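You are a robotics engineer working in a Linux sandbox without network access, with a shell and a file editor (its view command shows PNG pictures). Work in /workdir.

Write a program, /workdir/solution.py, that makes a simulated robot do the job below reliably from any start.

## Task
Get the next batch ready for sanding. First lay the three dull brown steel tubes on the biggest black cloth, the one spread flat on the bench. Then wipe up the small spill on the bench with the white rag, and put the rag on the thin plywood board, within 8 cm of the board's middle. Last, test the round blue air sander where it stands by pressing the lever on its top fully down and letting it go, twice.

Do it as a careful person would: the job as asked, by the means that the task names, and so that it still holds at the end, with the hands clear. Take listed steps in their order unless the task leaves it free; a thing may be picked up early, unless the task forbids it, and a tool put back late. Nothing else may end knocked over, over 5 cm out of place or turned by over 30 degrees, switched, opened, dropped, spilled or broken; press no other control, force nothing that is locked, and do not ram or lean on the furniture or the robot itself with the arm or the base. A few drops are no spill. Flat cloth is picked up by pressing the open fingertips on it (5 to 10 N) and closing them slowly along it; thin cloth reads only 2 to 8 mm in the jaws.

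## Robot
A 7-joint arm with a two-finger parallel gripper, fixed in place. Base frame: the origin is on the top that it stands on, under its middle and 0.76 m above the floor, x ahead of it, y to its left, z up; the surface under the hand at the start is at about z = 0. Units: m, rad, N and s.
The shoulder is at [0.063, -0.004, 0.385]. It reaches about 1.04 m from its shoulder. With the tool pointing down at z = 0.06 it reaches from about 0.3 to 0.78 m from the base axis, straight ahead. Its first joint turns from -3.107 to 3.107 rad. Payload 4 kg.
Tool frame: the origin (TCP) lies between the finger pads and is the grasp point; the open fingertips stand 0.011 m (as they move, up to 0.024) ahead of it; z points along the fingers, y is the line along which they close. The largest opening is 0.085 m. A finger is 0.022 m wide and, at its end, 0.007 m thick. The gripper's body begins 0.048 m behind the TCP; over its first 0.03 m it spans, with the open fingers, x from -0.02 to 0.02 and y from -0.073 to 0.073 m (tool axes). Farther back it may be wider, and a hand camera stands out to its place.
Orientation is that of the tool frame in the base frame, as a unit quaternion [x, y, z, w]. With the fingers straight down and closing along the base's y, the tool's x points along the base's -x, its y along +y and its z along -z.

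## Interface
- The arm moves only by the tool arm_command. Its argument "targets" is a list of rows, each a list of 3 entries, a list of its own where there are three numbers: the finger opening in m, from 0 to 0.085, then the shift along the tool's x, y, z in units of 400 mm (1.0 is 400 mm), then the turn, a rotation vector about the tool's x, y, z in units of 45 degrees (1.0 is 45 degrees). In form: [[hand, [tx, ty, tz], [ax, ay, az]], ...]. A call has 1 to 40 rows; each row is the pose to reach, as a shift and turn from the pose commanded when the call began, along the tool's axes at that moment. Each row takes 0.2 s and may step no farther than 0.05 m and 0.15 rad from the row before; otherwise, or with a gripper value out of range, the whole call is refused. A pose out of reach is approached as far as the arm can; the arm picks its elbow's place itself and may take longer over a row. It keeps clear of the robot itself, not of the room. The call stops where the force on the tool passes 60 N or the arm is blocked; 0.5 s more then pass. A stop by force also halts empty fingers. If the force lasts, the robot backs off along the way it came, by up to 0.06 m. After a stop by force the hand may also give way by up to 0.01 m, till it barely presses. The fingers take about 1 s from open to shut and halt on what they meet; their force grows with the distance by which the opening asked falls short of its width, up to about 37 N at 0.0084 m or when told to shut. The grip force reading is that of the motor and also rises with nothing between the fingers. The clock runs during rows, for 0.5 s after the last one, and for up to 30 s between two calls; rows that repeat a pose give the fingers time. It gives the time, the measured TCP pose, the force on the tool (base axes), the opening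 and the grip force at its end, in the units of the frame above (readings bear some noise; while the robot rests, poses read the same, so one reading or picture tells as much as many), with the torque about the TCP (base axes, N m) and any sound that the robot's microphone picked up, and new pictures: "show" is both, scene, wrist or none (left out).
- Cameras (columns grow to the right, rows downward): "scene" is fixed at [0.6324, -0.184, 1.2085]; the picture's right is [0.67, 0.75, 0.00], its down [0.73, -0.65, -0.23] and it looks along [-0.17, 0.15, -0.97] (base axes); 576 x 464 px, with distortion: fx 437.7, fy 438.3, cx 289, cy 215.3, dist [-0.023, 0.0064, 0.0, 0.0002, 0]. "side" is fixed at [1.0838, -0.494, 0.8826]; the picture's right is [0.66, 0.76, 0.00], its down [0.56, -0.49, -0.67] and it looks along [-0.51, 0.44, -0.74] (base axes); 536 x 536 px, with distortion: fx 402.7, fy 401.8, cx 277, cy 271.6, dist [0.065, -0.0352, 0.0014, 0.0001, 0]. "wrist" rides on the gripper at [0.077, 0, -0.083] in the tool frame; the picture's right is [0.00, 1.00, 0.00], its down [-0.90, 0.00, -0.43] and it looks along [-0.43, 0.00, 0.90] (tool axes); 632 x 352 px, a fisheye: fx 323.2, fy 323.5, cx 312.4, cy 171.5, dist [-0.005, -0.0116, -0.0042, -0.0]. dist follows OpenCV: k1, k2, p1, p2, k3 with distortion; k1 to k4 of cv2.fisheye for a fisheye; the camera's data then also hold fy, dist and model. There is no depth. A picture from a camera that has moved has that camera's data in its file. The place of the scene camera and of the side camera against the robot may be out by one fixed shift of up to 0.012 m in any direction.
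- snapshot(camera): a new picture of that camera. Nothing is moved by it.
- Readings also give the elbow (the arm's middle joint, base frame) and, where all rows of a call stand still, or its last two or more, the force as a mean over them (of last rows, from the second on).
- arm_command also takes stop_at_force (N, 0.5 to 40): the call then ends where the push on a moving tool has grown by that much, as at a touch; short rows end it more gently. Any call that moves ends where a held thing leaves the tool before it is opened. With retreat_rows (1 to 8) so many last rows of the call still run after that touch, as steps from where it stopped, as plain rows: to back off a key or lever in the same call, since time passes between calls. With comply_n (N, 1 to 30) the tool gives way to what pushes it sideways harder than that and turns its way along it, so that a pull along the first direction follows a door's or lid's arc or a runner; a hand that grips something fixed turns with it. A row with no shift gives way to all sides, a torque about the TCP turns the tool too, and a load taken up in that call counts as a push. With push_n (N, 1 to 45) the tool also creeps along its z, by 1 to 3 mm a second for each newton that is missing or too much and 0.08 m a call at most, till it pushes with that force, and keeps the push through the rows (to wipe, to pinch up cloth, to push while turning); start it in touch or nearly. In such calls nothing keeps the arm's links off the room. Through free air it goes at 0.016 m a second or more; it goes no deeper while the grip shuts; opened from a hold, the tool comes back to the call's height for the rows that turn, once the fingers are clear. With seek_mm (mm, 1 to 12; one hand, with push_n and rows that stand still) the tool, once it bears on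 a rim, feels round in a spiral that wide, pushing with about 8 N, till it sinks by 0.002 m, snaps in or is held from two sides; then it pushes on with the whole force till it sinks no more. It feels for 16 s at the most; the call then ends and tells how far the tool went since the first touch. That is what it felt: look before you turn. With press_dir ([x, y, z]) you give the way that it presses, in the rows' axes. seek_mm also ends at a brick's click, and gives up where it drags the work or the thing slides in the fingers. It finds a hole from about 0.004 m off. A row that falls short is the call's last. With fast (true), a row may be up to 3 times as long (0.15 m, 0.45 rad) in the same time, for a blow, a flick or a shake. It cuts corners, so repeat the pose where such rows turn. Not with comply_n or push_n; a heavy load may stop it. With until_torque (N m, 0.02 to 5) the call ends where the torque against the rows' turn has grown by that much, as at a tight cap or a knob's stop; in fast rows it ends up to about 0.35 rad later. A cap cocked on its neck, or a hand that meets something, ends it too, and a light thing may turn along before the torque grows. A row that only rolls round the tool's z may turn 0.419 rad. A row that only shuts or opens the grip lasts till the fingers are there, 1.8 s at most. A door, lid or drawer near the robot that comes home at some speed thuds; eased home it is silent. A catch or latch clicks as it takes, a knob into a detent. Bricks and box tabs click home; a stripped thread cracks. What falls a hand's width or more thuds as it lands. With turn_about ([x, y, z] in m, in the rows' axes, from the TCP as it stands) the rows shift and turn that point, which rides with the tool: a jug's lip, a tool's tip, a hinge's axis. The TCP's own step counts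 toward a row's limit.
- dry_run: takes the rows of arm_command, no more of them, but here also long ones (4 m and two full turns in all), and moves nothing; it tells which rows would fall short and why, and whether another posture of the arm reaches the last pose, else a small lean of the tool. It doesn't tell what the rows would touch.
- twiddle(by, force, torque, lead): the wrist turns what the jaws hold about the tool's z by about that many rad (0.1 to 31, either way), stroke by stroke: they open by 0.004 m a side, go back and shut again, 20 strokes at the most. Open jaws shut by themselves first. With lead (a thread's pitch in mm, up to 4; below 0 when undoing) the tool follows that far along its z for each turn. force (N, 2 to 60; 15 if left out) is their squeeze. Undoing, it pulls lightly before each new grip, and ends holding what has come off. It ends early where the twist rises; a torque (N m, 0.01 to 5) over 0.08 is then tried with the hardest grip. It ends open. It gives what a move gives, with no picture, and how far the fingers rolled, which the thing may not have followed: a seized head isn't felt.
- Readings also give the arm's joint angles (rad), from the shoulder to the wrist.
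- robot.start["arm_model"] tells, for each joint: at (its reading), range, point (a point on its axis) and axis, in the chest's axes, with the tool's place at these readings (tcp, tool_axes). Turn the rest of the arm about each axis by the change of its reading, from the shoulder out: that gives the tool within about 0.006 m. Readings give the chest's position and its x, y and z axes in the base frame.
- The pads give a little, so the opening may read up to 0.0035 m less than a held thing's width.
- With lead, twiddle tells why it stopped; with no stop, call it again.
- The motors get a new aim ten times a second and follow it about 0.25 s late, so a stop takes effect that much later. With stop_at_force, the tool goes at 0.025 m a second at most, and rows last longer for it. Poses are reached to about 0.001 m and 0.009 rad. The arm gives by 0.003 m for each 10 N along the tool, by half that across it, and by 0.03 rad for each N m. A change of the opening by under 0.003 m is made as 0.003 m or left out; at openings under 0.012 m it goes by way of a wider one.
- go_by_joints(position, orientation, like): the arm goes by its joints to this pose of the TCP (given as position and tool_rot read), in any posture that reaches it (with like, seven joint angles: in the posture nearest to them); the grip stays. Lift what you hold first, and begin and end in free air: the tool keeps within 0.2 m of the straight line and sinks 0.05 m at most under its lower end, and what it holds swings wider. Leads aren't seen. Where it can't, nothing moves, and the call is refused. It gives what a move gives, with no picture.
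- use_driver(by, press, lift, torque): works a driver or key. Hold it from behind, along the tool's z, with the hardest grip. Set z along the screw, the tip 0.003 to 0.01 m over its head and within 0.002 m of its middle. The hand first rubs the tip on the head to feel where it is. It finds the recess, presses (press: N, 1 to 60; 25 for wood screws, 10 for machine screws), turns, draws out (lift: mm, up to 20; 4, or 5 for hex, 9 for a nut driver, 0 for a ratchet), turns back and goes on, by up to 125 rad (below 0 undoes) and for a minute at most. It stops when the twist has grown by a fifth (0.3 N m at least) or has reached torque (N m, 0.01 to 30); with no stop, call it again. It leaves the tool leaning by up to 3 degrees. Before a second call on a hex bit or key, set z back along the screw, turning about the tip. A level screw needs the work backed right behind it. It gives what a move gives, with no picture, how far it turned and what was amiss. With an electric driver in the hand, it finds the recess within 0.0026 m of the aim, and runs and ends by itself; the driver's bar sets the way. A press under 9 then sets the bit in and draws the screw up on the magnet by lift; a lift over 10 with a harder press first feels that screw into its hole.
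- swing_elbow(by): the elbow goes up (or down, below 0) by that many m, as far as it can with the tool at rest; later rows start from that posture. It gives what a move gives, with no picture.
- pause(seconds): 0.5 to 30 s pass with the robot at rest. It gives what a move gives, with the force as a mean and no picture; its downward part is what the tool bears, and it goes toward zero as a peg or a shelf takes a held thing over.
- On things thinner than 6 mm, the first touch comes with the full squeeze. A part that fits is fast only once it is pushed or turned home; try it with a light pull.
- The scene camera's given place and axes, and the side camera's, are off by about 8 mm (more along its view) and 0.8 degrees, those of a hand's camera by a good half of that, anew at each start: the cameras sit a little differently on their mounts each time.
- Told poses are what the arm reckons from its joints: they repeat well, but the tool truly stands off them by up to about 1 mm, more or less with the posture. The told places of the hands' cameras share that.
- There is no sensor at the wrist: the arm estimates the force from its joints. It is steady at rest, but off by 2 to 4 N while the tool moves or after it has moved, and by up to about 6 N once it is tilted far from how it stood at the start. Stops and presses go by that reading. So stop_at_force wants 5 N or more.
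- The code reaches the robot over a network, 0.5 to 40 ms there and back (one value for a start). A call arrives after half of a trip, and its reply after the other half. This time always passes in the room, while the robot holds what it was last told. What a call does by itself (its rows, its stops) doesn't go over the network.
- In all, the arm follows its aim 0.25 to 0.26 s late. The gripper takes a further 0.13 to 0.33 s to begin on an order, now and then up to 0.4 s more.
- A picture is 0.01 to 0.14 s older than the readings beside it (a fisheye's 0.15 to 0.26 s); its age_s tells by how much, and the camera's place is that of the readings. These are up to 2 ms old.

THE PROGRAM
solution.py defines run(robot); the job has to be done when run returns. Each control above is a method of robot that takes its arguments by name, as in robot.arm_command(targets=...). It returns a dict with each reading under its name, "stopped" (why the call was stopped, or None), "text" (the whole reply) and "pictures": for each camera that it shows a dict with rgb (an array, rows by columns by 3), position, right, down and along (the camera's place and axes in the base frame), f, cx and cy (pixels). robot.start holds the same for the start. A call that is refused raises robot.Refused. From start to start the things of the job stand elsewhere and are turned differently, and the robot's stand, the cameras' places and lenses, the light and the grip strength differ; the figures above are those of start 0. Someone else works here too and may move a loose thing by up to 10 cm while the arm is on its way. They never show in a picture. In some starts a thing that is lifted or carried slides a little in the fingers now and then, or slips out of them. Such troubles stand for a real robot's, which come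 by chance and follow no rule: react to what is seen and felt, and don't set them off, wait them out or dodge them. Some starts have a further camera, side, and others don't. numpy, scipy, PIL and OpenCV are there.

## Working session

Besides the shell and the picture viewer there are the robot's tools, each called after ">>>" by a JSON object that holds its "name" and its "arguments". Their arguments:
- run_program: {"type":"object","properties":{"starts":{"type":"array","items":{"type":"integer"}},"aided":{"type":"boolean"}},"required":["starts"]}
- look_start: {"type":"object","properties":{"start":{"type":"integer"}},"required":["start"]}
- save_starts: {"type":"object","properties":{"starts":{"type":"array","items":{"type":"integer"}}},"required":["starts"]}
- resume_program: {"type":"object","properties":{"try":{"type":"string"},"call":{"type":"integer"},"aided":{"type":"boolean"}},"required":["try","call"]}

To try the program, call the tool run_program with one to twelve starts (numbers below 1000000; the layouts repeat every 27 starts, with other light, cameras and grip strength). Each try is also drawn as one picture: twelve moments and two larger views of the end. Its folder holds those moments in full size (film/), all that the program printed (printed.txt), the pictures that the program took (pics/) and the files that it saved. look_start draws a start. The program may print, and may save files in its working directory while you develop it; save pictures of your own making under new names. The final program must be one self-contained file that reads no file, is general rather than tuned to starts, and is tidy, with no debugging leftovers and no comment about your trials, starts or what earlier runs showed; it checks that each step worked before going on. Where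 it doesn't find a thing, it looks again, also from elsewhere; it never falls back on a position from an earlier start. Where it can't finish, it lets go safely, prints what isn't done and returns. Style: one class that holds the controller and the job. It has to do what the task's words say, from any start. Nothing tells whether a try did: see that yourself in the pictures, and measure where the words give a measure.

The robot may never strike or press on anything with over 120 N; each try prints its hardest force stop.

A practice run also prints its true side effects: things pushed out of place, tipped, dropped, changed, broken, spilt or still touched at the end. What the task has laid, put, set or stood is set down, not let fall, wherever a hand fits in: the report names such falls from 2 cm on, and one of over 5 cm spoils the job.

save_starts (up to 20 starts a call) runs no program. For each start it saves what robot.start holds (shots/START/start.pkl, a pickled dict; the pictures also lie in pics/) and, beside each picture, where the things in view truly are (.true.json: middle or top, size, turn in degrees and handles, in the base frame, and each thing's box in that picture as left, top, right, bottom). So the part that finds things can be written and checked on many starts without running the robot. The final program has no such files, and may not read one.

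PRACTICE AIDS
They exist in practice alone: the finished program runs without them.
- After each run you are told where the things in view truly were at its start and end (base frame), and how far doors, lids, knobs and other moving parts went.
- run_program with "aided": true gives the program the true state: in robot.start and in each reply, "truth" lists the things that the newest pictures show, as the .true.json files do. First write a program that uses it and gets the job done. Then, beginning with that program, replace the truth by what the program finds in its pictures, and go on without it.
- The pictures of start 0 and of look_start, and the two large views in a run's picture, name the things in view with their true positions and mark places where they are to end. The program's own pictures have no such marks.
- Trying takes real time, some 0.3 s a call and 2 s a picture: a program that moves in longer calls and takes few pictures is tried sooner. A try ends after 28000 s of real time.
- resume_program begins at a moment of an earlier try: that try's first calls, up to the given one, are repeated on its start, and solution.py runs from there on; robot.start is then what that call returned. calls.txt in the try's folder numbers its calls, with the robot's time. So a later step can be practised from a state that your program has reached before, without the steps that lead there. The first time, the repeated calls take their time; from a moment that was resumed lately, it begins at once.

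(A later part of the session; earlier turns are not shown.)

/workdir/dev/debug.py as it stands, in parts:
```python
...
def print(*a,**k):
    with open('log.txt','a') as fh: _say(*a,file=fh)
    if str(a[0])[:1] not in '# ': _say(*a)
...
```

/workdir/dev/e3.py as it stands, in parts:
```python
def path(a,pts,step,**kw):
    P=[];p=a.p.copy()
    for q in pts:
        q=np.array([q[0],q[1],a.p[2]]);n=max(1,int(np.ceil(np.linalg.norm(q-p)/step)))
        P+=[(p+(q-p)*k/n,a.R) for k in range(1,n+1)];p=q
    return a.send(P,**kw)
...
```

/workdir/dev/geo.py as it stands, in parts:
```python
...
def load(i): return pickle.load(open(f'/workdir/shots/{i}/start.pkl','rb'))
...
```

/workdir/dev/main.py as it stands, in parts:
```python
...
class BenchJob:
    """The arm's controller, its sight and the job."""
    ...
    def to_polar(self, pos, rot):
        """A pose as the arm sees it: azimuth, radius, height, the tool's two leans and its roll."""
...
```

```bash
cd /workdir; cat dev/parts/f_rag.py
```

```text
    # ------------------------------------------------------------------ the rag

    def holds_rag(self):
        return self.rag_shape is not None and self.reading["width"] > 0.0006

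    def plan_pinch(self, rag):
        """Where and with what yaw to pinch the rag: near its middle, and if possible not over the black cloth."""
        centres = self.grid[::2, ::2][rag["mask"][::2, ::2]]
        index, roll = self.combinations(np.arange(len(centres)), np.radians(np.arange(-90, 91, 15)))
        place = centres[index]
        yaw = self.angle_of(place - SHOULDER[:2]) + roll
        reach = RAG_OPENING / 2 + FINGER_THICKNESS
        fingers = place[:, None] + self.turned(np.stack(self.combinations([-0.011, 0.011], [-reach, 0, reach]), axis=-1), yaw)
        inside = self.lookup(self.distance_to(~rag["mask"]), fingers).min(axis=1)
        cloth, board = self.hull(self.cloth), self.mask_of("board")
        off_cloth = self.lookup(self.distance_to(cloth) - self.distance_to(~cloth), fingers).min(axis=1)
        off_edge = self.lookup(self.distance_to(board) + self.distance_to(~board), fingers).min(axis=1)
        lengthwise = np.linalg.eigh(np.cov(centres.T))[1][:, 1]
        cost = (np.linalg.norm(place - rag["centre"], axis=1) + 0.004 * np.abs(roll)
                + 0.02 * np.abs(self.heading(yaw) @ lengthwise) + 20 * np.maximum(0.014 - inside, 0)
                + np.interp(off_cloth, [-0.03, 0.0, CLOTH_MARGIN], [0.35, 0.25, 0.0])
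                + 3 * np.maximum(0.02 - off_edge, 0)
                + np.interp(self.radius_of(place), [0.2, 0.26, 0.3, 0.69, 0.8], [1.0, 0.02, 0.0, 0.0, 0.05]))
        for tube in self.tubes:
            cost += 10 * np.maximum(0.025 - self.distance_to_tube(fingers, tube).min(axis=1), 0)
        for miss in self.missed_grasps:
            cost += 0.04 * (np.linalg.norm(place - miss, axis=1) < 0.02)
        cost += 0.1 * np.abs(roll) * ((self.radius_of(place) > 0.69) | (self.radius_of(place) < 0.26))
        return place[cost.argmin()], yaw[cost.argmin()]

    def pinch_pose(self, place, height, yaw):
        upright = self.at_height(place, height + self.tip_ahead(0.0)), self.yaw(yaw) * DOWN
        return upright if 0.26 <= self.radius_of(place) < 0.6 else self.tips_at(place, height, yaw)

    def pinch(self, rag, place, yaw):
        """Presses the open fingertips on the rag and shuts them slowly; False if it has been moved meanwhile.
        Over the black cloth they only graze it, so as to take the rag alone."""
        pos, rot = self.pinch_pose(place, 0.0, yaw)
        self.travel(pos + 0.07 * UP, rot, RAG_OPENING)
        if not self.still_there(rag, self.hand_view()):
            return False
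        self.glide(pos + 0.025 * UP)
        self.touch(pos - 0.012 * UP)
        openings = [*np.linspace(RAG_OPENING, 0.015, 6)[1:], 0.0, 0.0, 0.0, 0.0]
        if self.lookup(self.hull(self.cloth), place) > 0.5:
            tips = self.pos - (self.tip_drop(rot.as_matrix(), RAG_OPENING) + GRAZE_DEPTH) * UP
            self.send([(tips + self.tip_drop(rot.as_matrix(), opening) * UP, rot) for opening in openings], openings)
        else:
            self.send([(self.pos, self.rot)] * len(openings), openings, push_n=PINCH_FORCE)
        self.rag_shape = self.turned(self.grid[::4, ::4][rag["mask"][::4, ::4]] - place, -yaw)
        return True

    def pick_rag(self):
        """Lifts the rag by its middle. A pinch there would take the black cloth along if that lies
        underneath, so in that case the rag is first drawn off it by its edge."""
        draws = 0
        for _ in range(7):
            rag = self.inspect("rag", 0.48)
            if rag is None:
                return False
            place, yaw = self.plan_pinch(rag)
            if not self.pinch(rag, place, yaw):
                continue
            lead = place - rag["centre"]
            over_cloth = self.lookup(self.distance_to(self.hull(self.cloth)), rag["centre"]) < CLOTH_MARGIN
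            if self.holds_rag() and over_cloth and np.linalg.norm(lead) > 0.035 and draws < 3:
                draws += 1
                self.glide(self.pos + 0.02 * UP, step=0.01)
                self.glide(self.pos + self.at_height(1.15 * lead, -0.012), step=0.015)
                self.release_rag()
                continue
            self.glide(self.pos + 0.05 * UP, step=0.015)
            if self.holds_rag():
                self.travel(*self.tips_at(place, RAG_LIFT, yaw))
            if self.holds_rag():
                return True
            self.missed_grasps.append(place)
            self.release_rag()
        return False

    def still_there(self, rag, view):
        """Whether a view shows the rag where it was seen before."""
        shown = self.from_above(view)[3] & self.grown(rag["mask"], 0.06) & ~self.mask_of("board")
        bright = np.logical_or(*self.colours(view))
        gone = shown & ~bright & ~self.grown(~rag["mask"], 0.022)
        new = shown & self.colours(view)[0] & ~self.grown(rag["mask"], 0.025)
        return self.without_specks(gone | new, 0.008).sum() * CELL ** 2 < 0.002

    def release_rag(self):
        """Opens the fingers, and notes that the rag is now to be looked for under the hand."""
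        self.set_opening(RAG_OPENING)
        centre = self.pos[:2] + self.turned(self.rag_shape, self.hand_yaw()).mean(axis=0)
        self.things["rag"] = dict(self.things["rag"], centre=centre, mask=np.zeros(MAP_SHAPE, bool))
        self.rag_shape = None

    def rag_yaw(self, place, shape, layer):
        """The yaw at which the rag, spread round this place, covers the least of a map layer."""
        azimuth = self.angle_of(place - SHOULDER[:2])
        roll = np.linspace(-1.9, 1.9, 39)
        cover = self.lookup(layer, place + self.turned(shape, azimuth + roll)).mean(axis=1)
        return azimuth + roll[np.argmin(cover + 0.04 * np.abs(roll - self.to_polar(self.pos, self.rot)[5]))]

    def pose_to_see_past_rag(self, places, view):
        """A pose with the rag over bare bench in which the hand camera sees most of these places."""
        room = self.distance_to(self.clutter | self.cloth)
        best, yaw = (np.inf, self.pos, self.rot), self.hand_yaw()
        for rise, distance, angle in zip(*self.combinations([0.03, 0.16], np.arange(0.08, 0.35, 0.06), np.arange(16) * np.pi / 8)):
            spot = places.mean(axis=0) + distance * self.heading(angle)
            if not 0.27 < self.radius_of(spot) < 0.68:
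                continue
            pos, rot = self.tips_at(spot, RAG_LIFT + rise, yaw)
            turn = rot * self.rot.inv()
            moved = dict(view, position=pos + turn.apply(view["position"] - self.pos),
                         **{axis: turn.apply(view[axis]) for axis in ("right", "down", "along")})
            cost = (0.5 * distance + 0.3 * np.linalg.norm(pos - self.pos) + 2 * max(0.12 - self.lookup(room, spot), 0)
                    - 1.5 * self.sample(moved, places[None], 0.0)[1].mean())
            if cost < best[0] and self.allows(pos, rot):
                best = cost, pos, rot
        return best[1:]

    def look_past_rag(self, place, radius):
        """Views of the hand camera that between them show the bench round a place, for all that the rag hides."""
        hidden = self.grid[::4, ::4][np.linalg.norm(self.grid[::4, ::4] - place, axis=-1) < radius]
        enough, views = 0.04 * len(hidden), [self.hand_view()]
        while len(views) < 4 and len(hidden) > enough and self.holds_rag():
            self.travel(*self.pose_to_see_past_rag(hidden, views[-1]))
            views.append(self.hand_view())
            hidden = hidden[~self.sample(views[-1], hidden[None], 0.0)[1][0]]
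        return views[1:]

    def rub(self, place):
        """Wipes to and fro over a place, then across, then round in a closing spiral."""
        hard = self.clutter | self.mask_of("board") | (np.linalg.norm(self.grid - FOOT, axis=-1) < FOOT_RADIUS)
        yaw = self.rag_yaw(place, self.rag_shape, 2.0 * self.grown(hard, 0.05) + 0.6 * self.grown(self.hull(self.cloth), 0.03))
        lanes = np.array([[1, 0], [-1, 0], [-1, 0.5], [1, 0.5], [1, -0.5], [-1, -0.5]])
        turns = np.linspace(0, 1, 36)
        spiral = self.heading(4.3 + 4.5 * np.pi * turns) * (1.05 - 0.8 * turns)[:, None]
        strokes = self.turned(WIPE_RADIUS * np.concatenate([lanes, lanes[:, ::-1], spiral]), self.angle_of(place - SHOULDER[:2]))
        room = self.distance_to(hard)
        for _ in range(6):
            strokes[self.lookup(room, place + strokes) < 0.035] *= 0.8
        pos, rot = self.tips_at(place, 0.0, yaw)
        start = pos + self.at_height(strokes[0], 0.0)
        if not (self.travel(start + RAG_LIFT * UP, rot) and self.glide(start + 0.018 * UP)):
            return False
        self.touch(start - 0.004 * UP)
        corners = self.pos + self.at_height(strokes - strokes[0], 0.0)
        rows = [(point, rot) for a, b in zip(corners, corners[1:])
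                for point in np.linspace(a, b, int(np.ceil(np.linalg.norm(b - a) / 0.018)) + 1)[1:]]
        rubbed = self.holds_rag() and self.send(rows, push_n=WIPE_FORCE, press_dir=rot.inv().apply(-UP).tolist())
        if rubbed:
            self.wiped.append(place)
        if self.holds_rag():
            self.glide(self.pos + RAG_LIFT * UP)
        return rubbed

    def wipe_spill(self):
        """Wipes with the rag till the hand camera sees no more of the spill."""
        if self.wet_place is None:
            spill = self.inspect("spill", 0.36)
            if spill is None:
                return False
            self.wet_place = spill["centre"]
            self.inspect("board", 0.45)
        for _ in range(6):
            if not self.holds_rag() and not self.pick_rag():
                return False
            rubbed = self.rub(self.wet_place)
            views = self.look_past_rag(self.things["spill"]["centre"], SMEAR_RANGE)
            if not self.holds_rag():
                self.release_rag()
            elif rubbed and self.looks_dry(views):
                return True
        return False

    def looks_dry(self, views):
        """Whether these views show the spill gone; if not, notes where to wipe next.
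        A spot that has outlasted three wipes is a mark in the bench."""
        wet = np.unique(np.concatenate([self.find_smears(view, self.things["spill"]["centre"]) for view in views]), axis=0)
        wipes = (np.linalg.norm(wet[:, None] - np.reshape(self.wiped, (-1, 2)), axis=-1) < WIPE_RADIUS).sum(axis=1)
        wet = wet[wipes < 3]
        if len(wet) * SMEAR_CELL ** 2 < DRY_AREA:
            return True
        self.wet_place = wet[np.linalg.norm(wet - wet.mean(axis=0), axis=1).argmin()]
        return False

    def check_work(self):
        """Looks over the bench and the cloth with the hand free, and makes good what is amiss."""
        for _ in range(3):
            self.travel(*self.viewpoint(self.things["spill"]["centre"], 0.4), WIDE_OPEN)
            if self.looks_dry([self.hand_view()]):
                self.look_for_tubes(self.grid[self.cloth].mean(axis=0))
                return self.lay_tubes()
            if not (self.wipe_spill() and self.put_rag_on_board()):
                break
        return False

    def put_rag_on_board(self):
        """Sets the rag down with its middle over the board's, and measures where it came to lie."""
        if "board" not in self.things:
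            return False
        distance = np.inf
        for _ in range(4):
            if not self.holds_rag() and not self.pick_rag():
                return False
            self.refit_board(self.look_past_rag(self.things["board"]["centre"], 0.09))
            self.lower_rag_onto_board()
            set_down = self.holds_rag()
            self.release_rag()
            rag = self.inspect("rag", 0.5)
            if rag is None:
                return False
            self.refit_board(self.all_views())
            distance = np.linalg.norm(rag["centre"] - self.things["board"]["centre"])
            if set_down and distance < RAG_TOLERANCE:
                break
        return distance < 0.08

    def lower_rag_onto_board(self):
        middle = self.rag_shape.mean(axis=0)
        for _ in range(3):
            board = self.things["board"]
            yaw = self.rag_yaw(board["centre"], self.rag_shape - middle, ~board["mask"] + 3.0 * self.grown(self.clutter, 0.03))
            place = board["centre"] - self.turned(middle[None], yaw)[0]
            if not (self.holds_rag() and self.travel(*self.tips_at(place, RAG_LIFT, yaw))):
                break
            self.refit_board(self.all_views())
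            if np.linalg.norm(self.things["board"]["centre"] - board["centre"]) < 0.025:
                break
        pos, rot = self.tips_at(place, BOARD_TOP, yaw)
        if self.holds_rag():
            self.send(self.route([self.to_polar(self.pos, self.rot), self.to_polar(pos + 0.018 * UP, rot)], 0.025))
        if self.holds_rag():
            self.touch(self.at_height(self.pos, pos[2] - 0.004))
```

```bash
cd /workdir; cat dev/parts/e_tubes.py
```

```text
    # ------------------------------------------------------------------ the tubes

    def free_cloth(self):
        """A map layer of how deep each cell lies inside the bare part of the cloth."""
        return self.distance_to(~self.cloth | self.clutter | self.grown(self.mask_of("rag"), 0.012))

    def on_cloth(self, tube):
        return self.lookup(self.free_cloth(), self.along_tube(tube["centre"], tube["angle"])).min() > 0.01

    def room_at(self, points, tubes):
        """The distance from these places to the nearest thing on the bench."""
        things = self.clutter | self.mask_of("board") | self.mask_of("rag") | self.mask_of("spill")
        return np.min([self.lookup(self.distance_to(things), points)]
                      + [self.distance_to_tube(points, tube) - TUBE_RADIUS for tube in tubes], axis=0)

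    def grasp_pose(self, tube, offset, flip, pitch, bank):
        """The pose of the hand shut on a tube, pitched along it and banked round it, tips just off the bench."""
        frame = self.yaw(tube["angle"]) * Rotation.from_rotvec(np.multiply.outer(bank, [1.0, 0.0, 0.0]))
        rot = frame * Rotation.from_rotvec(np.multiply.outer(pitch, [0.0, 1.0, 0.0])) * self.yaw(flip) * DOWN
        point = self.at_height(tube["centre"] + np.multiply.outer(offset, self.heading(tube["angle"])), TUBE_RADIUS)
        pos = point - (self.tip_ahead(2 * TUBE_RADIUS) - 0.005) * rot.apply(UP)
        upward = frame.apply(UP)
        rise = (self.tip_drop(rot.as_matrix(), 2 * TUBE_RADIUS) - pos[..., 2]) / upward[..., 2]
        return pos + rise[..., None] * upward, rot

    def plan_grasp(self, tube, like=None):
        """The best grasp of a tube: upright, in its middle and with room for the fingers, as far as can be."""
        offset, flip, pitch, bank = self.combinations(
            np.linspace(-0.135, 0.135, 19), [0.0, np.pi], np.radians(np.arange(-52, 53, 4)), np.radians(np.arange(-14, 15, 2)))
        pos, rot = self.grasp_pose(tube, offset, flip, pitch, bank)
        reach = self.wrist_distance(pos, rot.apply(UP))
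        along, across = self.combinations([-0.012, 0.0, 0.012], [-0.023, -0.014, 0.014, 0.023])
        spots = np.unique(offset)
        fingers = (tube["centre"] + (spots[:, None] + along)[..., None] * self.heading(tube["angle"])
                   + across[:, None] * self.heading(tube["angle"] + np.pi / 2))
        room = self.room_at(fingers, [other for other in self.tubes if other is not tube]).min(axis=1)
        spot_cost = np.interp(room, [-0.006, 0.003, 0.012], [6.0, 1.0, 0.0]) + 1.5 * self.lookup(self.cloth, fingers).max(axis=1)
        for miss in self.missed_grasps:
            spot_cost += 0.8 * (np.linalg.norm(fingers.mean(axis=1) - miss, axis=1) < 0.02)
        roll = self.wrap(tube["angle"] + flip - self.angle_of(pos - SHOULDER))
        cost = (np.interp(offset, spots, spot_cost) + 10 * np.abs(offset) + np.abs(pitch) + 5 * np.abs(bank) + 25 * bank ** 2
                + 0.2 * np.abs(roll) + 0.1 * (rot * self.rot.inv()).magnitude() + 5 * np.maximum(0.36 - reach, 0))
        if like is not None:
            cost += 10 * (flip != like[1]) + 10 * np.maximum(np.abs(offset - like[0]) - 0.03, 0)
        reachable = np.flatnonzero((reach > WRIST_RANGE[0] + 0.01) & (reach < WRIST_RANGE[1]))
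        for k in reachable[np.argsort(cost[reachable])][:1500]:
            if self.allows(pos[k], rot[k]):
                firm = abs(bank[k]) < 0.16 and abs(offset[k]) < np.interp(abs(pitch[k]), [0.25, 0.6], [0.07, 0.02])
                return {"shape": (offset[k], flip[k], pitch[k], bank[k]), "pos": pos[k], "rot": rot[k], "firm": firm}
        return None

    def correct_tube(self, tube, slack):
        """Takes a look at the tube under the hand and notes its place; False if it isn't there."""
        line = self.sight_along_tube(self.hand_view(), tube, slack)
        tube.update(line or {})
        return line is not None

    def approach_tube(self, tube, grasp):
        """Brings the hand just over a tube, looking again on the way; the corrected grasp, or None."""
        self.travel(grasp["pos"] - 0.13 * grasp["rot"].apply(UP) + 0.04 * UP, grasp["rot"], WIDE_OPEN)
        if not self.correct_tube(tube, 0.016):
            return None
        grasp = self.plan_grasp(tube, grasp["shape"])
        if grasp is None:
            return None
        self.travel(grasp["pos"] - 0.04 * grasp["rot"].apply(UP), grasp["rot"], TUBE_OPENING)
        if not self.correct_tube(tube, 0.009):
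            return None
        grasp["pos"], grasp["rot"] = self.grasp_pose(tube, *grasp["shape"])
        return grasp

    def rake_tube(self, tube):
        """Sets the shut fingertips down behind a tube that lies too far out to grasp, and draws it in."""
        points = self.along_tube(tube["centre"], tube["angle"], 33)[5:-5]
        spot = points[np.argmin(self.radius_of(points) + 0.25 * np.linalg.norm(points - tube["centre"], axis=1))]
        azimuth = self.angle_of(spot - SHOULDER[:2])
        self.travel(*self.viewpoint(spot, 0.3), WIDE_OPEN)
        if not self.correct_tube(tube, 0.016):
            return
        axis, outward = self.heading(tube["angle"]), self.heading(tube["angle"] + np.pi / 2)
        outward *= np.sign(outward @ self.heading(azimuth))
        behind = tube["centre"] + ((spot - tube["centre"]) @ axis) * axis + RAKE_GAP * outward
        pos, rot = self.tips_at(behind, 0.0, azimuth, reserve=0.0)
        pos[2] = self.tip_drop(rot.as_matrix(), 0.0)
        if not self.allows(pos, rot) or not self.travel(pos + 0.025 * UP - 0.02 * rot.apply(UP), rot, 0.0):
            return
        self.glide(pos + 0.012 * UP)
        self.touch(pos - 0.004 * UP)
        draw = np.clip(self.radius_of(spot) - 0.785, 0.03, 0.14)
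        self.glide(self.at_height(self.pos, self.reading["position"][2] + 0.0005))
        start = self.pos
        self.glide(start - self.at_height((draw + 0.008) * outward, 0.0), step=0.005, stop_at_force=8.0)
        tube["centre"] = tube["centre"] + (self.pos - start)[:2] + 0.008 * outward
        self.glide(self.pos + self.at_height(0.006 * outward, 0.035))

    def holds_tube(self):
        return 0.007 < self.reading["width"] < 0.018

    def grip_tube(self, grasp):
        """Feels for the bench on both sides of the tube and shuts the fingers just over it."""
        rot, pointing = grasp["rot"], grasp["rot"].apply(UP)
        axes = rot.as_matrix()

        def lowest(opening):
            return grasp["pos"] + pointing * (self.tip_drop(axes, opening) - grasp["pos"][2]) / pointing[2]

        floor = lowest(TUBE_OPENING)
        self.send(self.route([self.to_polar(self.pos, self.rot), self.to_polar(floor - 0.018 * pointing, rot)], 0.015))
        self.touch(floor + 0.005 * pointing)
        felt = self.measured_pose()[0][2] - floor[2]
        if felt > 0.0045:
            return False
        lift = (max(felt, -0.002) + np.interp(abs(axes[2, 1]), [0.1, 0.35], [0.0012, -0.0008])) * UP
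        openings = [0.024, 0.02, 0.016, 0.016, 0.0, 0.0, 0.0]
        self.send([(lowest(max(opening, 2 * TUBE_RADIUS)) + lift, rot) for opening in openings], openings)
        return self.holds_tube()

    def places_on_cloth(self):
        """Places for a tube well inside the bare cloth, beside those that lie there; the best first."""
        depth = self.free_cloth()
        centres = self.grid[::3, ::3][depth[::3, ::3] > 0.04]
        index, angle = self.combinations(np.arange(len(centres)), np.radians(np.arange(0, 180, 10)))
        points = self.along_tube(centres[index], angle, 9)
        margin = self.lookup(depth, points).min(axis=1)
        middle = np.average(self.grid.reshape(-1, 2), axis=0, weights=depth.ravel() ** 3)
        cost = -np.minimum(margin, 0.08) + 0.4 * np.linalg.norm(centres[index] - middle, axis=1)
        usable = margin > 0.025
        for tube in self.tubes:
            usable &= self.distance_to_tube(points, tube).min(axis=1) > 0.042
            if self.on_cloth(tube):
                cost += 0.1 * np.abs(self.wrap(angle - tube["angle"], np.pi))
        return [(centres[index[k]], angle[k]) for k in np.argsort(cost) if usable[k]]

    def places_in_easy_reach(self, tube):
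        """Free places near a tube at which the hand can take it upright; the best first."""
        dx, dy, turn = self.combinations(*[np.arange(-0.32, 0.321, 0.02)] * 2, np.radians(np.arange(-45, 46, 15)))
        shift = np.stack([dx, dy], axis=-1)
        centre, angle = tube["centre"] + shift, tube["angle"] + turn
        points = self.along_tube(centre, angle)
        room = self.room_at(points, self.tubes).min(axis=1)
        passage = self.room_at(self.along_tube(centre - shift / 2, angle - turn / 2), self.tubes).min(axis=1)
        radius = self.radius_of(centre)
        cost = (np.hypot(dx, dy) + 0.12 * np.abs(turn) + 0.4 * self.lookup(self.grown(self.cloth, 0.02), points).mean(axis=1)
                + 20 * np.maximum(0.035 - room, 0) + 20 * np.maximum(0.015 - passage, 0)
                + 4 * np.maximum(radius - 0.70, 0) + 4 * np.maximum(0.38 - radius, 0))
        return [(centre[k], angle[k]) for k in np.argsort(cost)]

    def plan_carry(self, tube, places, lift):
        """The rows that take the held tube, so high over the bench, to the first of these places with a clear way."""
        foot = np.linalg.norm(self.grid - FOOT, axis=-1) < FOOT_RADIUS
        room = self.distance_to(foot | (self.clutter & (lift < TUBE_HIGH_LIFT)))
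        points = self.at_height(self.along_tube(tube["centre"], tube["angle"]), TUBE_RADIUS)
        held, margin = self.rot.inv().apply(points - self.pos), np.clip(self.lookup(room, points).min() - 0.002, 0.001, 0.012)
        here = self.to_polar(self.pos, self.rot)
        start = here + [0.0, -0.15 * lift * (here[1] > 0.68), lift, 0.0, 0.0, 0.0]
        for centre, angle in places[:6] + places[6:600:25]:
            ways = []
            for turn in (angle - tube["angle"], angle - tube["angle"] + np.pi):
                pos = self.at_height(centre, lift) + self.yaw(turn).apply(self.pos - self.at_height(tube["centre"], 0.0))
                if not self.allows(pos, self.yaw(turn) * self.rot):
                    continue
                end = self.to_polar(pos, self.yaw(turn) * self.rot)
                middle = np.clip(start[1], 0.42, 0.62)
                for corners in ([start, end], [start, np.r_[start[0], middle, start[2:]], np.r_[end[0], middle, end[2:]], end]):
                    way = self.route(corners, 0.025)
                    if all(self.lookup(room, p + r.apply(held)).min() > margin and self.allows(p, r) for p, r in way[1:]):
                        ways.append(way)
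                        break
            if ways:
                return self.route([here, start], 0.012) + min(ways, key=len)
        return None

    def move_tube(self, tube):
        """Lays a tube on the cloth, or, where it can't be held firmly, first brings it into easy reach."""
        grasp = self.plan_grasp(tube)
        if grasp is None:
            self.rake_tube(tube)
            return
        grasp = self.approach_tube(tube, grasp)
        if grasp is None:
            return
        if not self.grip_tube(grasp):
            self.missed_grasps.append(grasp["pos"][:2] + 0.02 * grasp["rot"].apply(UP)[:2])
            self.set_opening(TUBE_OPENING)
            return
        self.tubes = [other for other in self.tubes if other is not tube]
        start, start_rot = self.pos, self.rot
        places = self.places_on_cloth() if grasp["firm"] else []
        way = (self.plan_carry(tube, places, TUBE_LIFT) or self.plan_carry(tube, places, TUBE_HIGH_LIFT)
               or self.plan_carry(tube, self.places_in_easy_reach(tube), TUBE_DRAG_LIFT))
        if way:
            self.send(way)
        if self.holds_tube():
            self.touch(self.at_height(self.pos, start[2] - 0.005))
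        self.send([(self.pos, self.rot)] * 3, [0.017, TUBE_OPENING, TUBE_OPENING])
        turn = self.rot * start_rot.inv()
        tube["angle"] += turn.as_rotvec()[2]
        tube["centre"] = (self.pos + turn.apply(self.at_height(tube["centre"], 0.0) - start))[:2]
        self.tubes.append(tube)

    def lay_tubes(self):
        """Brings tube after tube onto the cloth, till three are seen lying on it."""
        searches = 0
        for _ in range(14):
            waiting = sorted((tube for tube in self.tubes if not self.on_cloth(tube)), key=lambda tube: -tube["score"])
            missing = TUBE_COUNT - (len(self.tubes) - len(waiting))
            if missing <= 0 or not self.cloth.any():
                break
            if waiting:
                tube = min(waiting[:missing], key=lambda tube: abs(self.radius_of(tube["centre"]) - 0.5))
                self.move_tube(tube)
                self.look_for_tubes(tube["centre"])
            elif searches < 2:
                searches += 1
                self.update_tubes(self.survey(WIDE_SURVEY))
        return sum(self.on_cloth(tube) for tube in self.tubes) >= TUBE_COUNT

    def look_for_tubes(self, place):
        self.travel(*self.viewpoint(place, 0.45), WIDE_OPEN)
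        self.update_tubes(self.all_views())
```

```bash
cd /workdir/dev; cp -r parts /tmp/parts_016; cat t14.py; echo ------; cat t17.py; echo -----; cat t16.py; echo ----; cat debug.py | head -80; ls ../runs | tail -15
```

```text
from rp import *
from multiprocessing import Pool
def one(run):
    j=job(run); out=[]; board=j.things['board']
    inner=~j.grown(~board['mask'],0.015); s=run[-11:]; tile=None
    for n in j.R:
        if n<=12:
            v=view(j,n); L,a,b,seen=j.from_above(v); m=inner&seen
            if m.sum()>0.8*inner.sum() and v['name'][:2] not in [o[:2] for o in out]: out.append(f"{v['name'][:2]} L{np.median(L[m]):.0f} a{np.median(a[m]):.0f} b{np.percentile(b[m],3):.0f} r{np.percentile((b/(L+16))[m],3):.2f}")
    for n in j.R:
        if j.R[n][1]!='wrist' or n<60: continue
        d=pickle.load(open(j.R[n][0],'rb'))
        if d['by'][1:3]==['inspect','put_rag_on_board']:
            j.wiped=[0]; v=view(j,n); L,a,b,seen=j.from_above(v); r=b/(L+16)
            c=np.array(px(board['centre']))[::-1]; sl=np.s_[c[0]-50:c[0]+50,c[1]-50:c[1]+50]
            im=show(j,v); im2=cv2.applyColorMap((np.clip(r/0.5,0,1)*255).astype(np.uint8),cv2.COLORMAP_JET)
            f=j.find('rag',[v],near=board['centre'])
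            if f: outline(im,f['mask'],(0,255,0))
            tile=cv2.resize(np.hstack([im[sl],im2[sl]]),None,fx=1.5,fy=1.5); break
    return s+' '+' | '.join(out),tile
runs=sorted(glob.glob('/workdir/runs/01[023]_*'))
with Pool(4) as p: res=p.map(one,runs)

mont([t for s,t in res if t is not None],6,'/workdir/view/a.jpg',labels=[s[:11] for s,t in res if t is not None])
------
from rp import *
T=[];labs=[]
def tile(j,v,c0,extra):
    c=np.array(px(c0))[::-1]; sl=np.s_[c[0]-65:c[0]+65,c[1]-65:c[1]+65]; im=show(j,v); extra(im)
    T.append(cv2.resize(im[sl],None,fx=2.9,fy=2.9,interpolation=cv2.INTER_NEAREST))
for run in sys.argv[1:]:
    j=job(run); k=0
    for n in j.R:
        if j.R[n][1]!='wrist' or n<40: continue
        d=pickle.load(open(j.R[n][0],'rb'))
        if d['by'][1:3]==['inspect','pick_rag'] and k<2:
            k+=1; v=view(j,n); f=j.find('rag',[v],near=j.things['rag']['centre']); p,yaw=j.plan_pinch(f)
            L,a,b,seen=j.from_above(v); bench=seen&(a>4)&(b<1.4*a+2)&(b>0)
            print(run,n,round(f['area'],4),'level',np.median(L[bench]).round(),'L',np.percentile(L[f['mask']],[5,25,50]).round(),p)
            def extra(im):
                outline(im,j.hull(j.cloth),(255,0,0)); outline(im,j.cloth,(255,255,0)); outline(im,f['mask'],(0,255,0))
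                for s in(-1,1): cv2.circle(im,px(p+s*0.034*j.heading(yaw+np.pi/2)),2,(0,0,255),-1)
            tile(j,v,f['centre'],extra); labs.append(f'{run[9:]}:{n}')
mont(T,5,'/workdir/view/a.jpg',labels=labs)
-----
from rp import *
from multiprocessing import Pool
# margins of the first survey: summed score of the right thing against the best other place, with and without side camera
def one(run):
    j=job(run); known={k:t['centre'] for k,t in j.things.items()}; s=run[-11:]; j.clutter[:]=False
    V=[view(j,n) for n in j.R if n<=12 and j.R[n][1]!='side']; V=[v for v in V if 'survey' in v['by']]
    for name,f in (('sander',j.sanders_in),('rag',j.rags_in),('board',j.boards_in),('spill',j.spills_in)):
        S=[t for v in V for t in f(v) if j.radius_of(t['centre'])<1.05]
        good=[t for t in S if np.linalg.norm(t['centre']-known[name])<0.1]; bad=[t for t in S if np.linalg.norm(t['centre']-known[name])>=0.1]
        tot=lambda G:max([t['score']+sum(o['score'] for o in G if np.linalg.norm(o['centre']-t['centre'])<0.05) for t in G],default=0)
        s+=f" {name[:2]} {len(good)} {tot(good):.1f}/{tot(bad):.1f}"
    return s
with Pool(4) as p: print('\n'.join(p.map(one,sorted(glob.glob('/workdir/runs/'+sys.argv[1])))))
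----


# ---- development logging
import pickle, time, sys
np.set_printoptions(suppress=True, precision=4, linewidth=200)
_say=print
def print(*a,**k):
    with open('log.txt','a') as fh: _say(*a,file=fh)
    if str(a[0])[:1] not in '# ': _say(*a)
class Spy:
    known={}
    def truth(s,r):
        for t in r.get('truth') or []:
            try:
                name=t['name']; p=np.array(t.get('centre',t.get('top')))
                if 'sanded' in name or 'disc' in name: continue
                old=s.known.setdefault(name,[])
                if all(np.linalg.norm(p-q)>0.006 for q in old):
                    old.append(p)
                    if len(old)>1 or 'tube' in name: print('   TRUTH',name,p.round(3).tolist(),t.get('yaw'))
            except Exception as e: print('   TRUTH?',e,t); break
    def __init__(s, robot): s.r=robot; s.start=robot.start; s.Refused=robot.Refused; s.n=0; s.last=robot.start; s.meta=[]
    def __getattr__(s, name):
        def call(**kw):
            r=getattr(s.r,name)(**kw); s.n+=1; s.truth(r)
            f=sys._getframe(1); st=[]
            while f and len(st)<3:
                if f.f_code.co_name not in('send','picture','w','<listcomp>'): st.append(f.f_code.co_name)
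                f=f.f_back
            if name=='snapshot':
                p=r['pictures'][kw['camera']]
                with open(f"v{s.n:03d}_{kw['camera']}.pkl",'wb') as fh:
                    pickle.dump(dict(pic={k:v for k,v in p.items() if k!='rgb'},jpg=cv2.imencode('.png',p['rgb'])[1].tobytes(),reading={k:v for k,v in s.last.items() if k not in('pictures','arm_model')},by=st,rag=s.job.rag_shape),fh)
                if kw['camera']=='wrist': print(f"#{s.n} look {'<'.join(st)}")
            else:
                s.last=r
                ex=[l[:150] for l in r['text'].split('\n') if l.split(':')[0] not in ('clock','position','tool_rot','wrist_force','moment','width','grip_force','joint angles','elbow','chest position','chest axes','mean force') and not l.startswith('joints allow')]
                ex=['touch' if 'changed by as much' in l else l for l in ex]
                print(f"#{s.n} {'<'.join(st[:2])} t={r['clock']} p={r['position']} F={r['wrist_force']} w={r['width']} q={np.round(r['joint angles'],1).tolist()} {ex or ''}")
            return r
        return call
def brief(x):
    if isinstance(x,dict): return {k:brief(v) for k,v in x.items() if k in('centre','angle','score','shape','firm','whole','area')}
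    if isinstance(x,(list,tuple)): return [brief(v) for v in x] if len(x)<8 else f'list{len(x)}'
    if isinstance(x,np.ndarray): return x.round(4).tolist() if x.size<8 else f'arr{x.shape}'
    if isinstance(x,(float,np.floating)): return round(float(x),4)
    return bool(x) if isinstance(x,np.bool_) else x
def watch(name,after=None):
    f=getattr(BenchJob,name)
    def w(self,*a,**k):
        r=f(self,*a,**k); print('   >',name,a[0] if a and isinstance(a[0],str) else '',brief(after(self) if after else r))
        if name=='map_bench':
            pickle.dump({k:getattr(self,k) for k in('camera_shift','camera_gain','cloth','clutter','things','tubes')},open('map.pkl','wb'))
        return r
    setattr(BenchJob,name,w)
for n in('find','plan_grasp','sight_along_tube','grip_tube','plan_pinch','still_there','find_smears','find_lever_pad','press_lever','lay_tubes','wipe_spill','put_rag_on_board','rag_yaw'): watch(n)
watch('update_tubes',lambda s:[[*t['centre'],round(np.degrees(t['angle'])%180,1),round(t['score'],1)] for t in s.tubes]); watch('refit_board',lambda s:s.things['board']['centre']); watch('map_bench',lambda s:list(s.camera_shift.values()))
def run(robot):
    spy=Spy(robot); spy.job=BenchJob(spy); spy.job.run()
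015_start4
015_start6
015_start7
016_start200604
016_start277823
016_start436588
016_start440955
016_start452263
016_start51586
016_start634676
016_start658148
016_start824192
016_start830274
016_start92035
016_start938157
```

```bash
cd /workdir/dev; d=$(ls -d ../runs/016_*658148*); echo $d; head -20 $d/log.txt | cut -c1-260; for r in ../runs/016_* ../runs/013_*; do [ -d $r ] && head -1 $r/log.txt | cut -c1-220; done
```

```text
../runs/016_start658148
#1 travel<survey t=2.4 p=[0.5269, -0.1318, 0.3331] F=[1.1, -1.9, 0.3] w=0.0851 q=[-0.9, 1.3, -2.1, 1.5, 1.4, 2.0, 3.1] ['out of reach, approached as far as the arm can: row 6 (row 6: joint 6, 7 at its end (1 is at the shoulder); short by 0.027 m and 0.122 rad)
#2 change_posture<travel t=11.6 p=[0.3666, -0.3873, 0.4755] F=[0.8, 0.7, 0.7] w=0.0851 q=[-0.7, 0.3, 0.4, 1.3, -0.1, 1.4, 0.1] 
#4 look all_views<survey<map_bench
#6 travel<survey t=14.8 p=[0.6444, 0.0001, 0.4768] F=[0.8, -1.0, 0.6] w=0.0851 q=[0.0, 0.4, 0.0, 1.1, -0.0, 1.3, 0.0] 
#8 look all_views<survey<map_bench
#10 travel<survey t=18.0 p=[0.3854, 0.4103, 0.4772] F=[1.0, -0.9, 0.4] w=0.0851 q=[0.7, 0.4, -0.3, 1.2, 0.1, 1.4, -0.1] 
#12 look all_views<survey<map_bench
   > find rag {'centre': [0.3047, 0.1142], 'whole': 1.0, 'area': 0.0421, 'score': 0.9362}
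   > find board {'centre': [0.5647, -0.2178], 'whole': 1.0, 'area': 0.0325, 'score': 1.23}
   > find rag {'centre': [0.3047, 0.1142], 'whole': 1.0, 'area': 0.0421, 'score': 0.9362}
   > find spill {'centre': [0.3307, -0.0724], 'whole': 1.0, 'area': 0.0033, 'score': 1.0935}
   > find sander {'centre': [0.203, -0.2671], 'whole': 1.0, 'area': 0.0053, 'score': 1.1874}
   > update_tubes  [[0.5836, -0.0662, 179.2, 0.8], [0.9057, 0.2675, 93.0, 0.7], [0.526, -0.015, 179.4, 0.7]]
   > map_bench  [[-0.032, 0.016, 0.0], [-0.0053, 0.0012, 0.0079], [-0.004, 0.012, 0.0]]
   > plan_grasp  {'shape': [0.0, 3.1416, 0.0, 0.0], 'firm': True}
#14 travel<approach_tube t=27.5 p=[0.5833, -0.0668, 0.1939] F=[0.3, -0.3, -0.6] w=0.0851 q=[-0.1, 0.7, 0.0, 1.5, -0.0, 0.9, 0.1] 
#15 look hand_view<correct_tube<approach_tube
   > sight_along_tube  {'centre': [0.5835, -0.0707], 'angle': 3.1281}
   > plan_grasp  {'shape': [0.0, 3.1416, 0.0, 0.0], 'firm': True}
#16 travel<approach_tube t=29.5 p=[0.5832, -0.071, 0.0647] F=[1.6, -0.7, -0.2] w=0.0277 q=[-0.1, 1.0, 0.0, 1.6, -0.0, 0.6, 0.1] 
#1 travel<survey t=4.2 p=[0.3856, 0.4112, 0.4764] F=[1.2, -2.3, 0.3] w=0.0853 q=[0.6, 0.4, -0.4, 1.2, 0.2, 1.4, -0.1] 
#1 travel<survey t=4.3 p=[0.3855, 0.411, 0.4766] F=[1.2, 0.1, 0.4] w=0.0851 q=[0.8, 0.4, -0.2, 1.2, 0.1, 1.4, -0.1] 
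#1 travel<survey t=4.2 p=[0.3855, 0.411, 0.4775] F=[0.8, -2.2, 0.2] w=0.0851 q=[1.1, 0.3, 0.3, 1.2, -0.1, 1.4, 0.1] 
#1 travel<survey t=4.2 p=[0.3858, 0.4098, 0.4775] F=[-1.7, -0.2, -0.5] w=0.0851 q=[0.8, 0.4, -0.2, 1.2, 0.1, 1.4, -0.1] 
#1 travel<survey t=4.3 p=[0.3854, 0.4104, 0.477] F=[-0.2, -0.3, -0.3] w=0.0852 q=[0.8, 0.4, -0.2, 1.2, 0.1, 1.3, -0.1] 
#1 travel<survey t=4.3 p=[0.3854, 0.4105, 0.4771] F=[-0.4, 0.5, -1.1] w=0.0853 q=[1.1, 0.3, 0.3, 1.2, -0.1, 1.4, 0.1] 
#1 travel<survey t=4.3 p=[0.3664, -0.3867, 0.4753] F=[0.5, -1.0, -0.3] w=0.0853 q=[-1.2, 0.3, -0.4, 1.3, 0.1, 1.4, -0.1] 
#1 travel<survey t=2.4 p=[0.5269, -0.1318, 0.3331] F=[1.1, -1.9, 0.3] w=0.0851 q=[-0.9, 1.3, -2.1, 1.5, 1.4, 2.0, 3.1] ['out of reach, approached as far as the arm can: row 6 (row 6: joint 6, 7 at its end (1 is at the sh
#1 travel<survey t=4.3 p=[0.3672, -0.3863, 0.4755] F=[0.5, 1.0, -0.7] w=0.0851 q=[-1.0, 0.3, -0.1, 1.3, 0.0, 1.4, -0.0] 
#1 travel<survey t=4.3 p=[0.3855, 0.4107, 0.4764] F=[1.5, 0.1, 0.2] w=0.0852 q=[0.6, 0.4, -0.4, 1.2, 0.2, 1.4, -0.1] 
#1 travel<survey t=4.3 p=[0.3673, -0.3871, 0.4755] F=[-0.3, -1.6, 0.5] w=0.0853 q=[-0.8, 0.3, 0.1, 1.3, -0.0, 1.4, 0.0] 
#1 travel<survey t=4.3 p=[0.367, -0.3869, 0.4754] F=[-1.4, -0.6, 1.0] w=0.0851 q=[-1.1, 0.3, -0.4, 1.3, 0.1, 1.4, -0.1] 
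#1 travel<survey t=4.2 p=[0.3671, -0.3875, 0.476] F=[0.3, 0.7, 0.5] w=0.0851 q=[-0.8, 0.3, 0.2, 1.3, -0.1, 1.4, 0.1] 
#1 travel<survey t=4.3 p=[0.3666, -0.3867, 0.475] F=[0.1, -1.2, -1.5] w=0.0852 q=[-0.6, 0.3, 0.5, 1.3, -0.2, 1.4, 0.2] 
#1 travel<survey t=4.2 p=[0.3854, 0.411, 0.4765] F=[1.9, -0.7, -1.1] w=0.0853 q=[0.9, 0.4, -0.1, 1.2, 0.0, 1.4, -0.0] 
#1 travel<survey t=4.3 p=[0.3854, 0.4109, 0.4764] F=[0.3, -1.2, -1.3] w=0.0852 q=[0.5, 0.4, -0.7, 1.2, 0.3, 1.4, -0.2] 
#1 travel<survey t=4.2 p=[0.3669, -0.3868, 0.4757] F=[0.4, -0.2, 0.2] w=0.0853 q=[-0.9, 0.3, 0.1, 1.3, -0.0, 1.4, 0.0] 
#1 travel<survey t=4.3 p=[0.3858, 0.411, 0.477] F=[1.1, -0.2, 0.5] w=0.0853 q=[1.1, 0.3, 0.2, 1.2, -0.1, 1.4, 0.1] 
#1 travel<survey t=4.3 p=[0.3852, 0.4111, 0.4774] F=[1.7, -1.2, -0.8] w=0.0851 q=[0.6, 0.4, -0.5, 1.2, 0.2, 1.4, -0.2] 
#1 travel<survey t=4.3 p=[0.3673, -0.3865, 0.4751] F=[0.9, -0.8, 0.1] w=0.0853 q=[-0.6, 0.3, 0.5, 1.3, -0.2, 1.4, 0.1] 
#1 travel<survey t=4.2 p=[0.3858, 0.4105, 0.4767] F=[0.0, 0.1, -1.9] w=0.0852 q=[1.1, 0.3, 0.3, 1.2, -0.1, 1.3, 0.1] 
#1 travel<survey t=4.2 p=[0.3859, 0.4107, 0.477] F=[0.3, -0.1, 0.8] w=0.0852 q=[1.1, 0.3, 0.3, 1.2, -0.1, 1.4, 0.1] 
#1 travel<survey t=4.2 p=[0.3674, -0.3868, 0.4756] F=[0.4, 0.5, 0.1] w=0.0853 q=[-0.6, 0.3, 0.4, 1.3, -0.2, 1.4, 0.1] 
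#1 travel<survey t=4.3 p=[0.3677, -0.3868, 0.4757] F=[-2.2, -1.2, -0.6] w=0.0853 q=[-0.8, 0.3, 0.1, 1.3, -0.0, 1.4, 0.0] 
```

```bash
cd /workdir/dev; cat > t18.py <<'E'
import pickle,glob,sys,numpy as np
sys.path.insert(0,'/workdir/dev')
from main import *
class R: pass
for f in sorted(glob.glob('/workdir/shots/*/start.pkl'),key=lambda s:int(s.split('/')[-2])):
    r=R(); r.start=pickle.load(open(f,'rb')); j=BenchJob(r); p=j.to_polar(j.pos,j.rot)
    print(f.split('/')[-2],np.round(j.pos,2),np.round(r.start['tool_rot'],2),'az %.2f roll %.2f'%(p[0],p[5]),np.round(r.start['joint angles'],1),list(r.start['pictures']))
E
python3 t18.py; head -8 ../runs/016_start658148/calls.txt | cut -c1-300; ls ../runs/016_start658148 | grep -v pkl
```

```text
0 [0.38 0.32 0.32] [0. 1. 0. 0.] az 0.78 roll 2.36 [ 0.7  0.4 -0.1  1.6  0.1  1.1  2.3] ['scene', 'wrist', 'side']
1 [ 0.53 -0.18  0.31] [0. 1. 0. 0.] az -0.36 roll -2.78 [ 0.1  0.6  0.7  1.5 -0.4  1.2 -2.4] ['scene', 'wrist', 'side']
2 [0.52 0.14 0.31] [0. 1. 0. 0.] az 0.30 roll 2.84 [-0.2  0.6 -0.8  1.5  0.5  1.2  2.4] ['scene', 'wrist', 'side']
3 [ 0.49 -0.23  0.32] [0. 1. 0. 0.] az -0.50 roll -2.65 [-0.2  0.5  0.5  1.5 -0.3  1.2 -2.4] ['scene', 'wrist', 'side']
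4 [ 0.42 -0.34  0.31] [0. 1. 0. 0.] az -0.75 roll -2.39 [-0.7  0.5  0.1  1.5 -0.   1.1 -2.3] ['scene', 'wrist', 'side']
5 [0.35 0.23 0.32] [0. 1. 0. 0.] az 0.68 roll 2.46 [ 0.4  0.3 -0.3  1.9  0.1  1.   2.4] ['scene', 'wrist', 'side']
6 [ 0.53 -0.06  0.25] [0. 1. 0. 0.] az -0.12 roll -3.02 [ 0.4  0.7  0.8  1.7 -0.5  1.1 -2.5] ['scene', 'wrist', 'side']
7 [0.54 0.09 0.27] [ 0.  1.  0. -0.] az 0.18 roll 2.96 [-0.3  0.7 -0.9  1.6  0.6  1.1  2.4] ['scene', 'wrist', 'side']
8 [ 0.5  -0.2   0.35] [0. 1. 0. 0.] az -0.43 roll -2.71 [-0.1  0.5  0.6  1.4 -0.3  1.3 -2.5] ['scene', 'wrist', 'side']
9 [ 0.52 -0.04  0.33] [0. 1. 0. 0.] az -0.08 roll -3.06 [ 0.5  0.5  0.9  1.6 -0.4  1.2 -2.6] ['scene', 'wrist', 'side']
10 [ 0.52 -0.1   0.29] [0. 1. 0. 0.] az -0.21 roll -2.93 [ 0.4  0.6  0.9  1.6 -0.5  1.2 -2.5] ['scene', 'wrist', 'side']
11 [ 0.58 -0.12  0.24] [0. 1. 0. 0.] az -0.24 roll -2.90 [ 0.2  0.8  0.8  1.5 -0.5  1.1 -2.5] ['scene', 'wrist', 'side']
12 [ 0.54 -0.05  0.29] [ 0.  1.  0. -0.] az -0.10 roll -3.05 [ 0.4  0.6  0.8  1.6 -0.4  1.2 -2.6] ['scene', 'wrist', 'side']
13 [ 0.44 -0.32  0.24] [ 0.  1. -0.  0.] az -0.70 roll -2.44 [-0.6  0.6  0.1  1.6 -0.1  1.  -2.4] ['scene', 'wrist', 'side']
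14 [ 0.35 -0.29  0.32] [ 0.  1. -0.  0.] az -0.78 roll -2.36 [-0.7  0.3  0.1  1.8 -0.   1.  -2.3] ['scene', 'wrist', 'side']
15 [ 0.56 -0.01  0.26] [-0.  1.  0.  0.] az -0.03 roll -3.11 [-0.6  0.9 -1.1  1.5  0.8  1.3  2.5] ['scene', 'wrist', 'side']
16 [ 0.32 -0.28  0.28] [-0.  1.  0. -0.] az -0.81 roll -2.33 [-0.8  0.3  0.1  1.9 -0.   0.9 -2.3] ['scene', 'wrist', 'side']
17 [0.54 0.07 0.24] [0. 1. 0. 0.] az 0.15 roll 3.00 [-0.4  0.8 -0.9  1.6  0.7  1.1  2.4] ['scene', 'wrist', 'side']
18 [0.38 0.17 0.25] [0. 1. 0. 0.] az 0.49 roll 2.66 [ 0.1  0.4 -0.6  2.   0.3  0.8  2.4] ['scene', 'wrist', 'side']
19 [ 0.43 -0.3   0.24] [0. 1. 0. 0.] az -0.68 roll -2.46 [-0.6  0.6  0.2  1.7 -0.1  0.9 -2.4] ['scene', 'wrist', 'side']
20 [0.54 0.06 0.27] [0. 1. 0. 0.] az 0.13 roll 3.01 [-0.5  0.8 -1.   1.6  0.7  1.2  2.4] ['scene', 'wrist', 'side']
21 [ 0.41 -0.28  0.25] [ 0.  1. -0.  0.] az -0.68 roll -2.46 [-0.6  0.5  0.2  1.7 -0.1  0.9 -2.4] ['scene', 'wrist', 'side']
22 [ 0.46 -0.27  0.35] [0. 1. 0. 0.] az -0.59 roll -2.55 [-0.4  0.5  0.4  1.5 -0.2  1.2 -2.4] ['scene', 'wrist', 'side']
23 [0.51 0.18 0.29] [0. 1. 0. 0.] az 0.37 roll 2.77 [-0.1  0.6 -0.7  1.5  0.4  1.1  2.4] ['scene', 'wrist', 'side']
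24 [ 0.37 -0.4   0.31] [0. 1. 0. 0.] az -0.91 roll -2.23 [-0.9  0.5  0.1  1.4 -0.   1.2 -2.2] ['scene', 'wrist', 'side']
25 [ 0.54 -0.04  0.24] [0. 1. 0. 0.] az -0.07 roll -3.07 [ 0.4  0.7  0.8  1.6 -0.6  1.1 -2.6] ['scene', 'wrist', 'side']
26 [0.45 0.09 0.35] [ 0.  1.  0. -0.] az 0.23 roll 2.92 [-0.3  0.4 -0.8  1.7  0.3  1.2  2.6] ['scene', 'wrist', 'side']
27 [ 0.54 -0.16  0.33] [ 0.  1. -0.  0.] az -0.32 roll -2.83 [ 0.1  0.6  0.8  1.5 -0.4  1.3 -2.5] ['scene', 'wrist', 'side']
28 [0.39 0.38 0.29] [0. 1. 0. 0.] az 0.85 roll 2.29 [ 0.8  0.6 -0.   1.5  0.   1.1  2.3] ['scene', 'wrist', 'side']
29 [0.54 0.08 0.34] [0. 1. 0. 0.] az 0.17 roll 2.97 [-0.4  0.7 -1.   1.4  0.6  1.3  2.5] ['scene', 'wrist', 'side']
30 [0.52 0.25 0.26] [0. 1. 0. 0.] az 0.49 roll 2.65 [ 0.2  0.7 -0.5  1.5  0.4  1.1  2.4] ['scene', 'wrist', 'side']
31 [0.33 0.29 0.34] [0. 1. 0. 0.] az 0.82 roll 2.32 [ 0.7  0.3 -0.1  1.7  0.   1.1  2.3] ['scene', 'wrist', 'side']
32 [ 0.42 -0.29  0.31] [0. 1. 0. 0.] az -0.69 roll -2.45 [-0.6  0.4  0.2  1.6 -0.1  1.1 -2.4] ['scene', 'wrist', 'side']
33 [ 0.42 -0.35  0.28] [ 0.  1.  0. -0.] az -0.77 roll -2.37 [-0.7  0.6  0.1  1.5 -0.   1.1 -2.3] ['scene', 'wrist', 'side']
34 [ 0.52 -0.    0.27] [0. 1. 0. 0.] az -0.00 roll 3.14 [-0.7  0.8 -1.1  1.7  0.8  1.2  2.5] ['scene', 'wrist', 'side']
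35 [0.5  0.21 0.33] [ 0.  1.  0. -0.] az 0.44 roll 2.70 [ 0.1  0.6 -0.6  1.4  0.3  1.2  2.4] ['scene', 'wrist', 'side']
36 [ 0.5  -0.2   0.32] [0. 1. 0. 0.] az -0.43 roll -2.71 [-0.   0.5  0.7  1.5 -0.3  1.2 -2.4] ['scene', 'wrist', 'side']
37 [0.4  0.17 0.25] [0. 1. 0. 0.] az 0.45 roll 2.69 [ 0.   0.4 -0.6  1.9  0.3  0.8  2.4] ['scene', 'wrist', 'side']
38 [ 0.53 -0.12  0.35] [0. 1. 0. 0.] az -0.26 roll -2.89 [ 0.3  0.6  0.9  1.5 -0.5  1.3 -2.5] ['scene', 'wrist', 'side']
39 [0.53 0.13 0.28] [-0.  1. -0.  0.] az 0.26 roll 2.89 [-0.2  0.7 -0.8  1.5  0.5  1.2  2.4] ['scene', 'wrist', 'side']
1 2.4 s arm_command
2 11.6 s go_by_joints
3 11.6 s snapshot
4 11.6 s snapshot
5 11.7 s snapshot
6 14.8 s arm_command
7 14.8 s snapshot
8 14.8 s snapshot
calls.txt
film
film.png
log.txt
pics
printed.txt
solution.py
```

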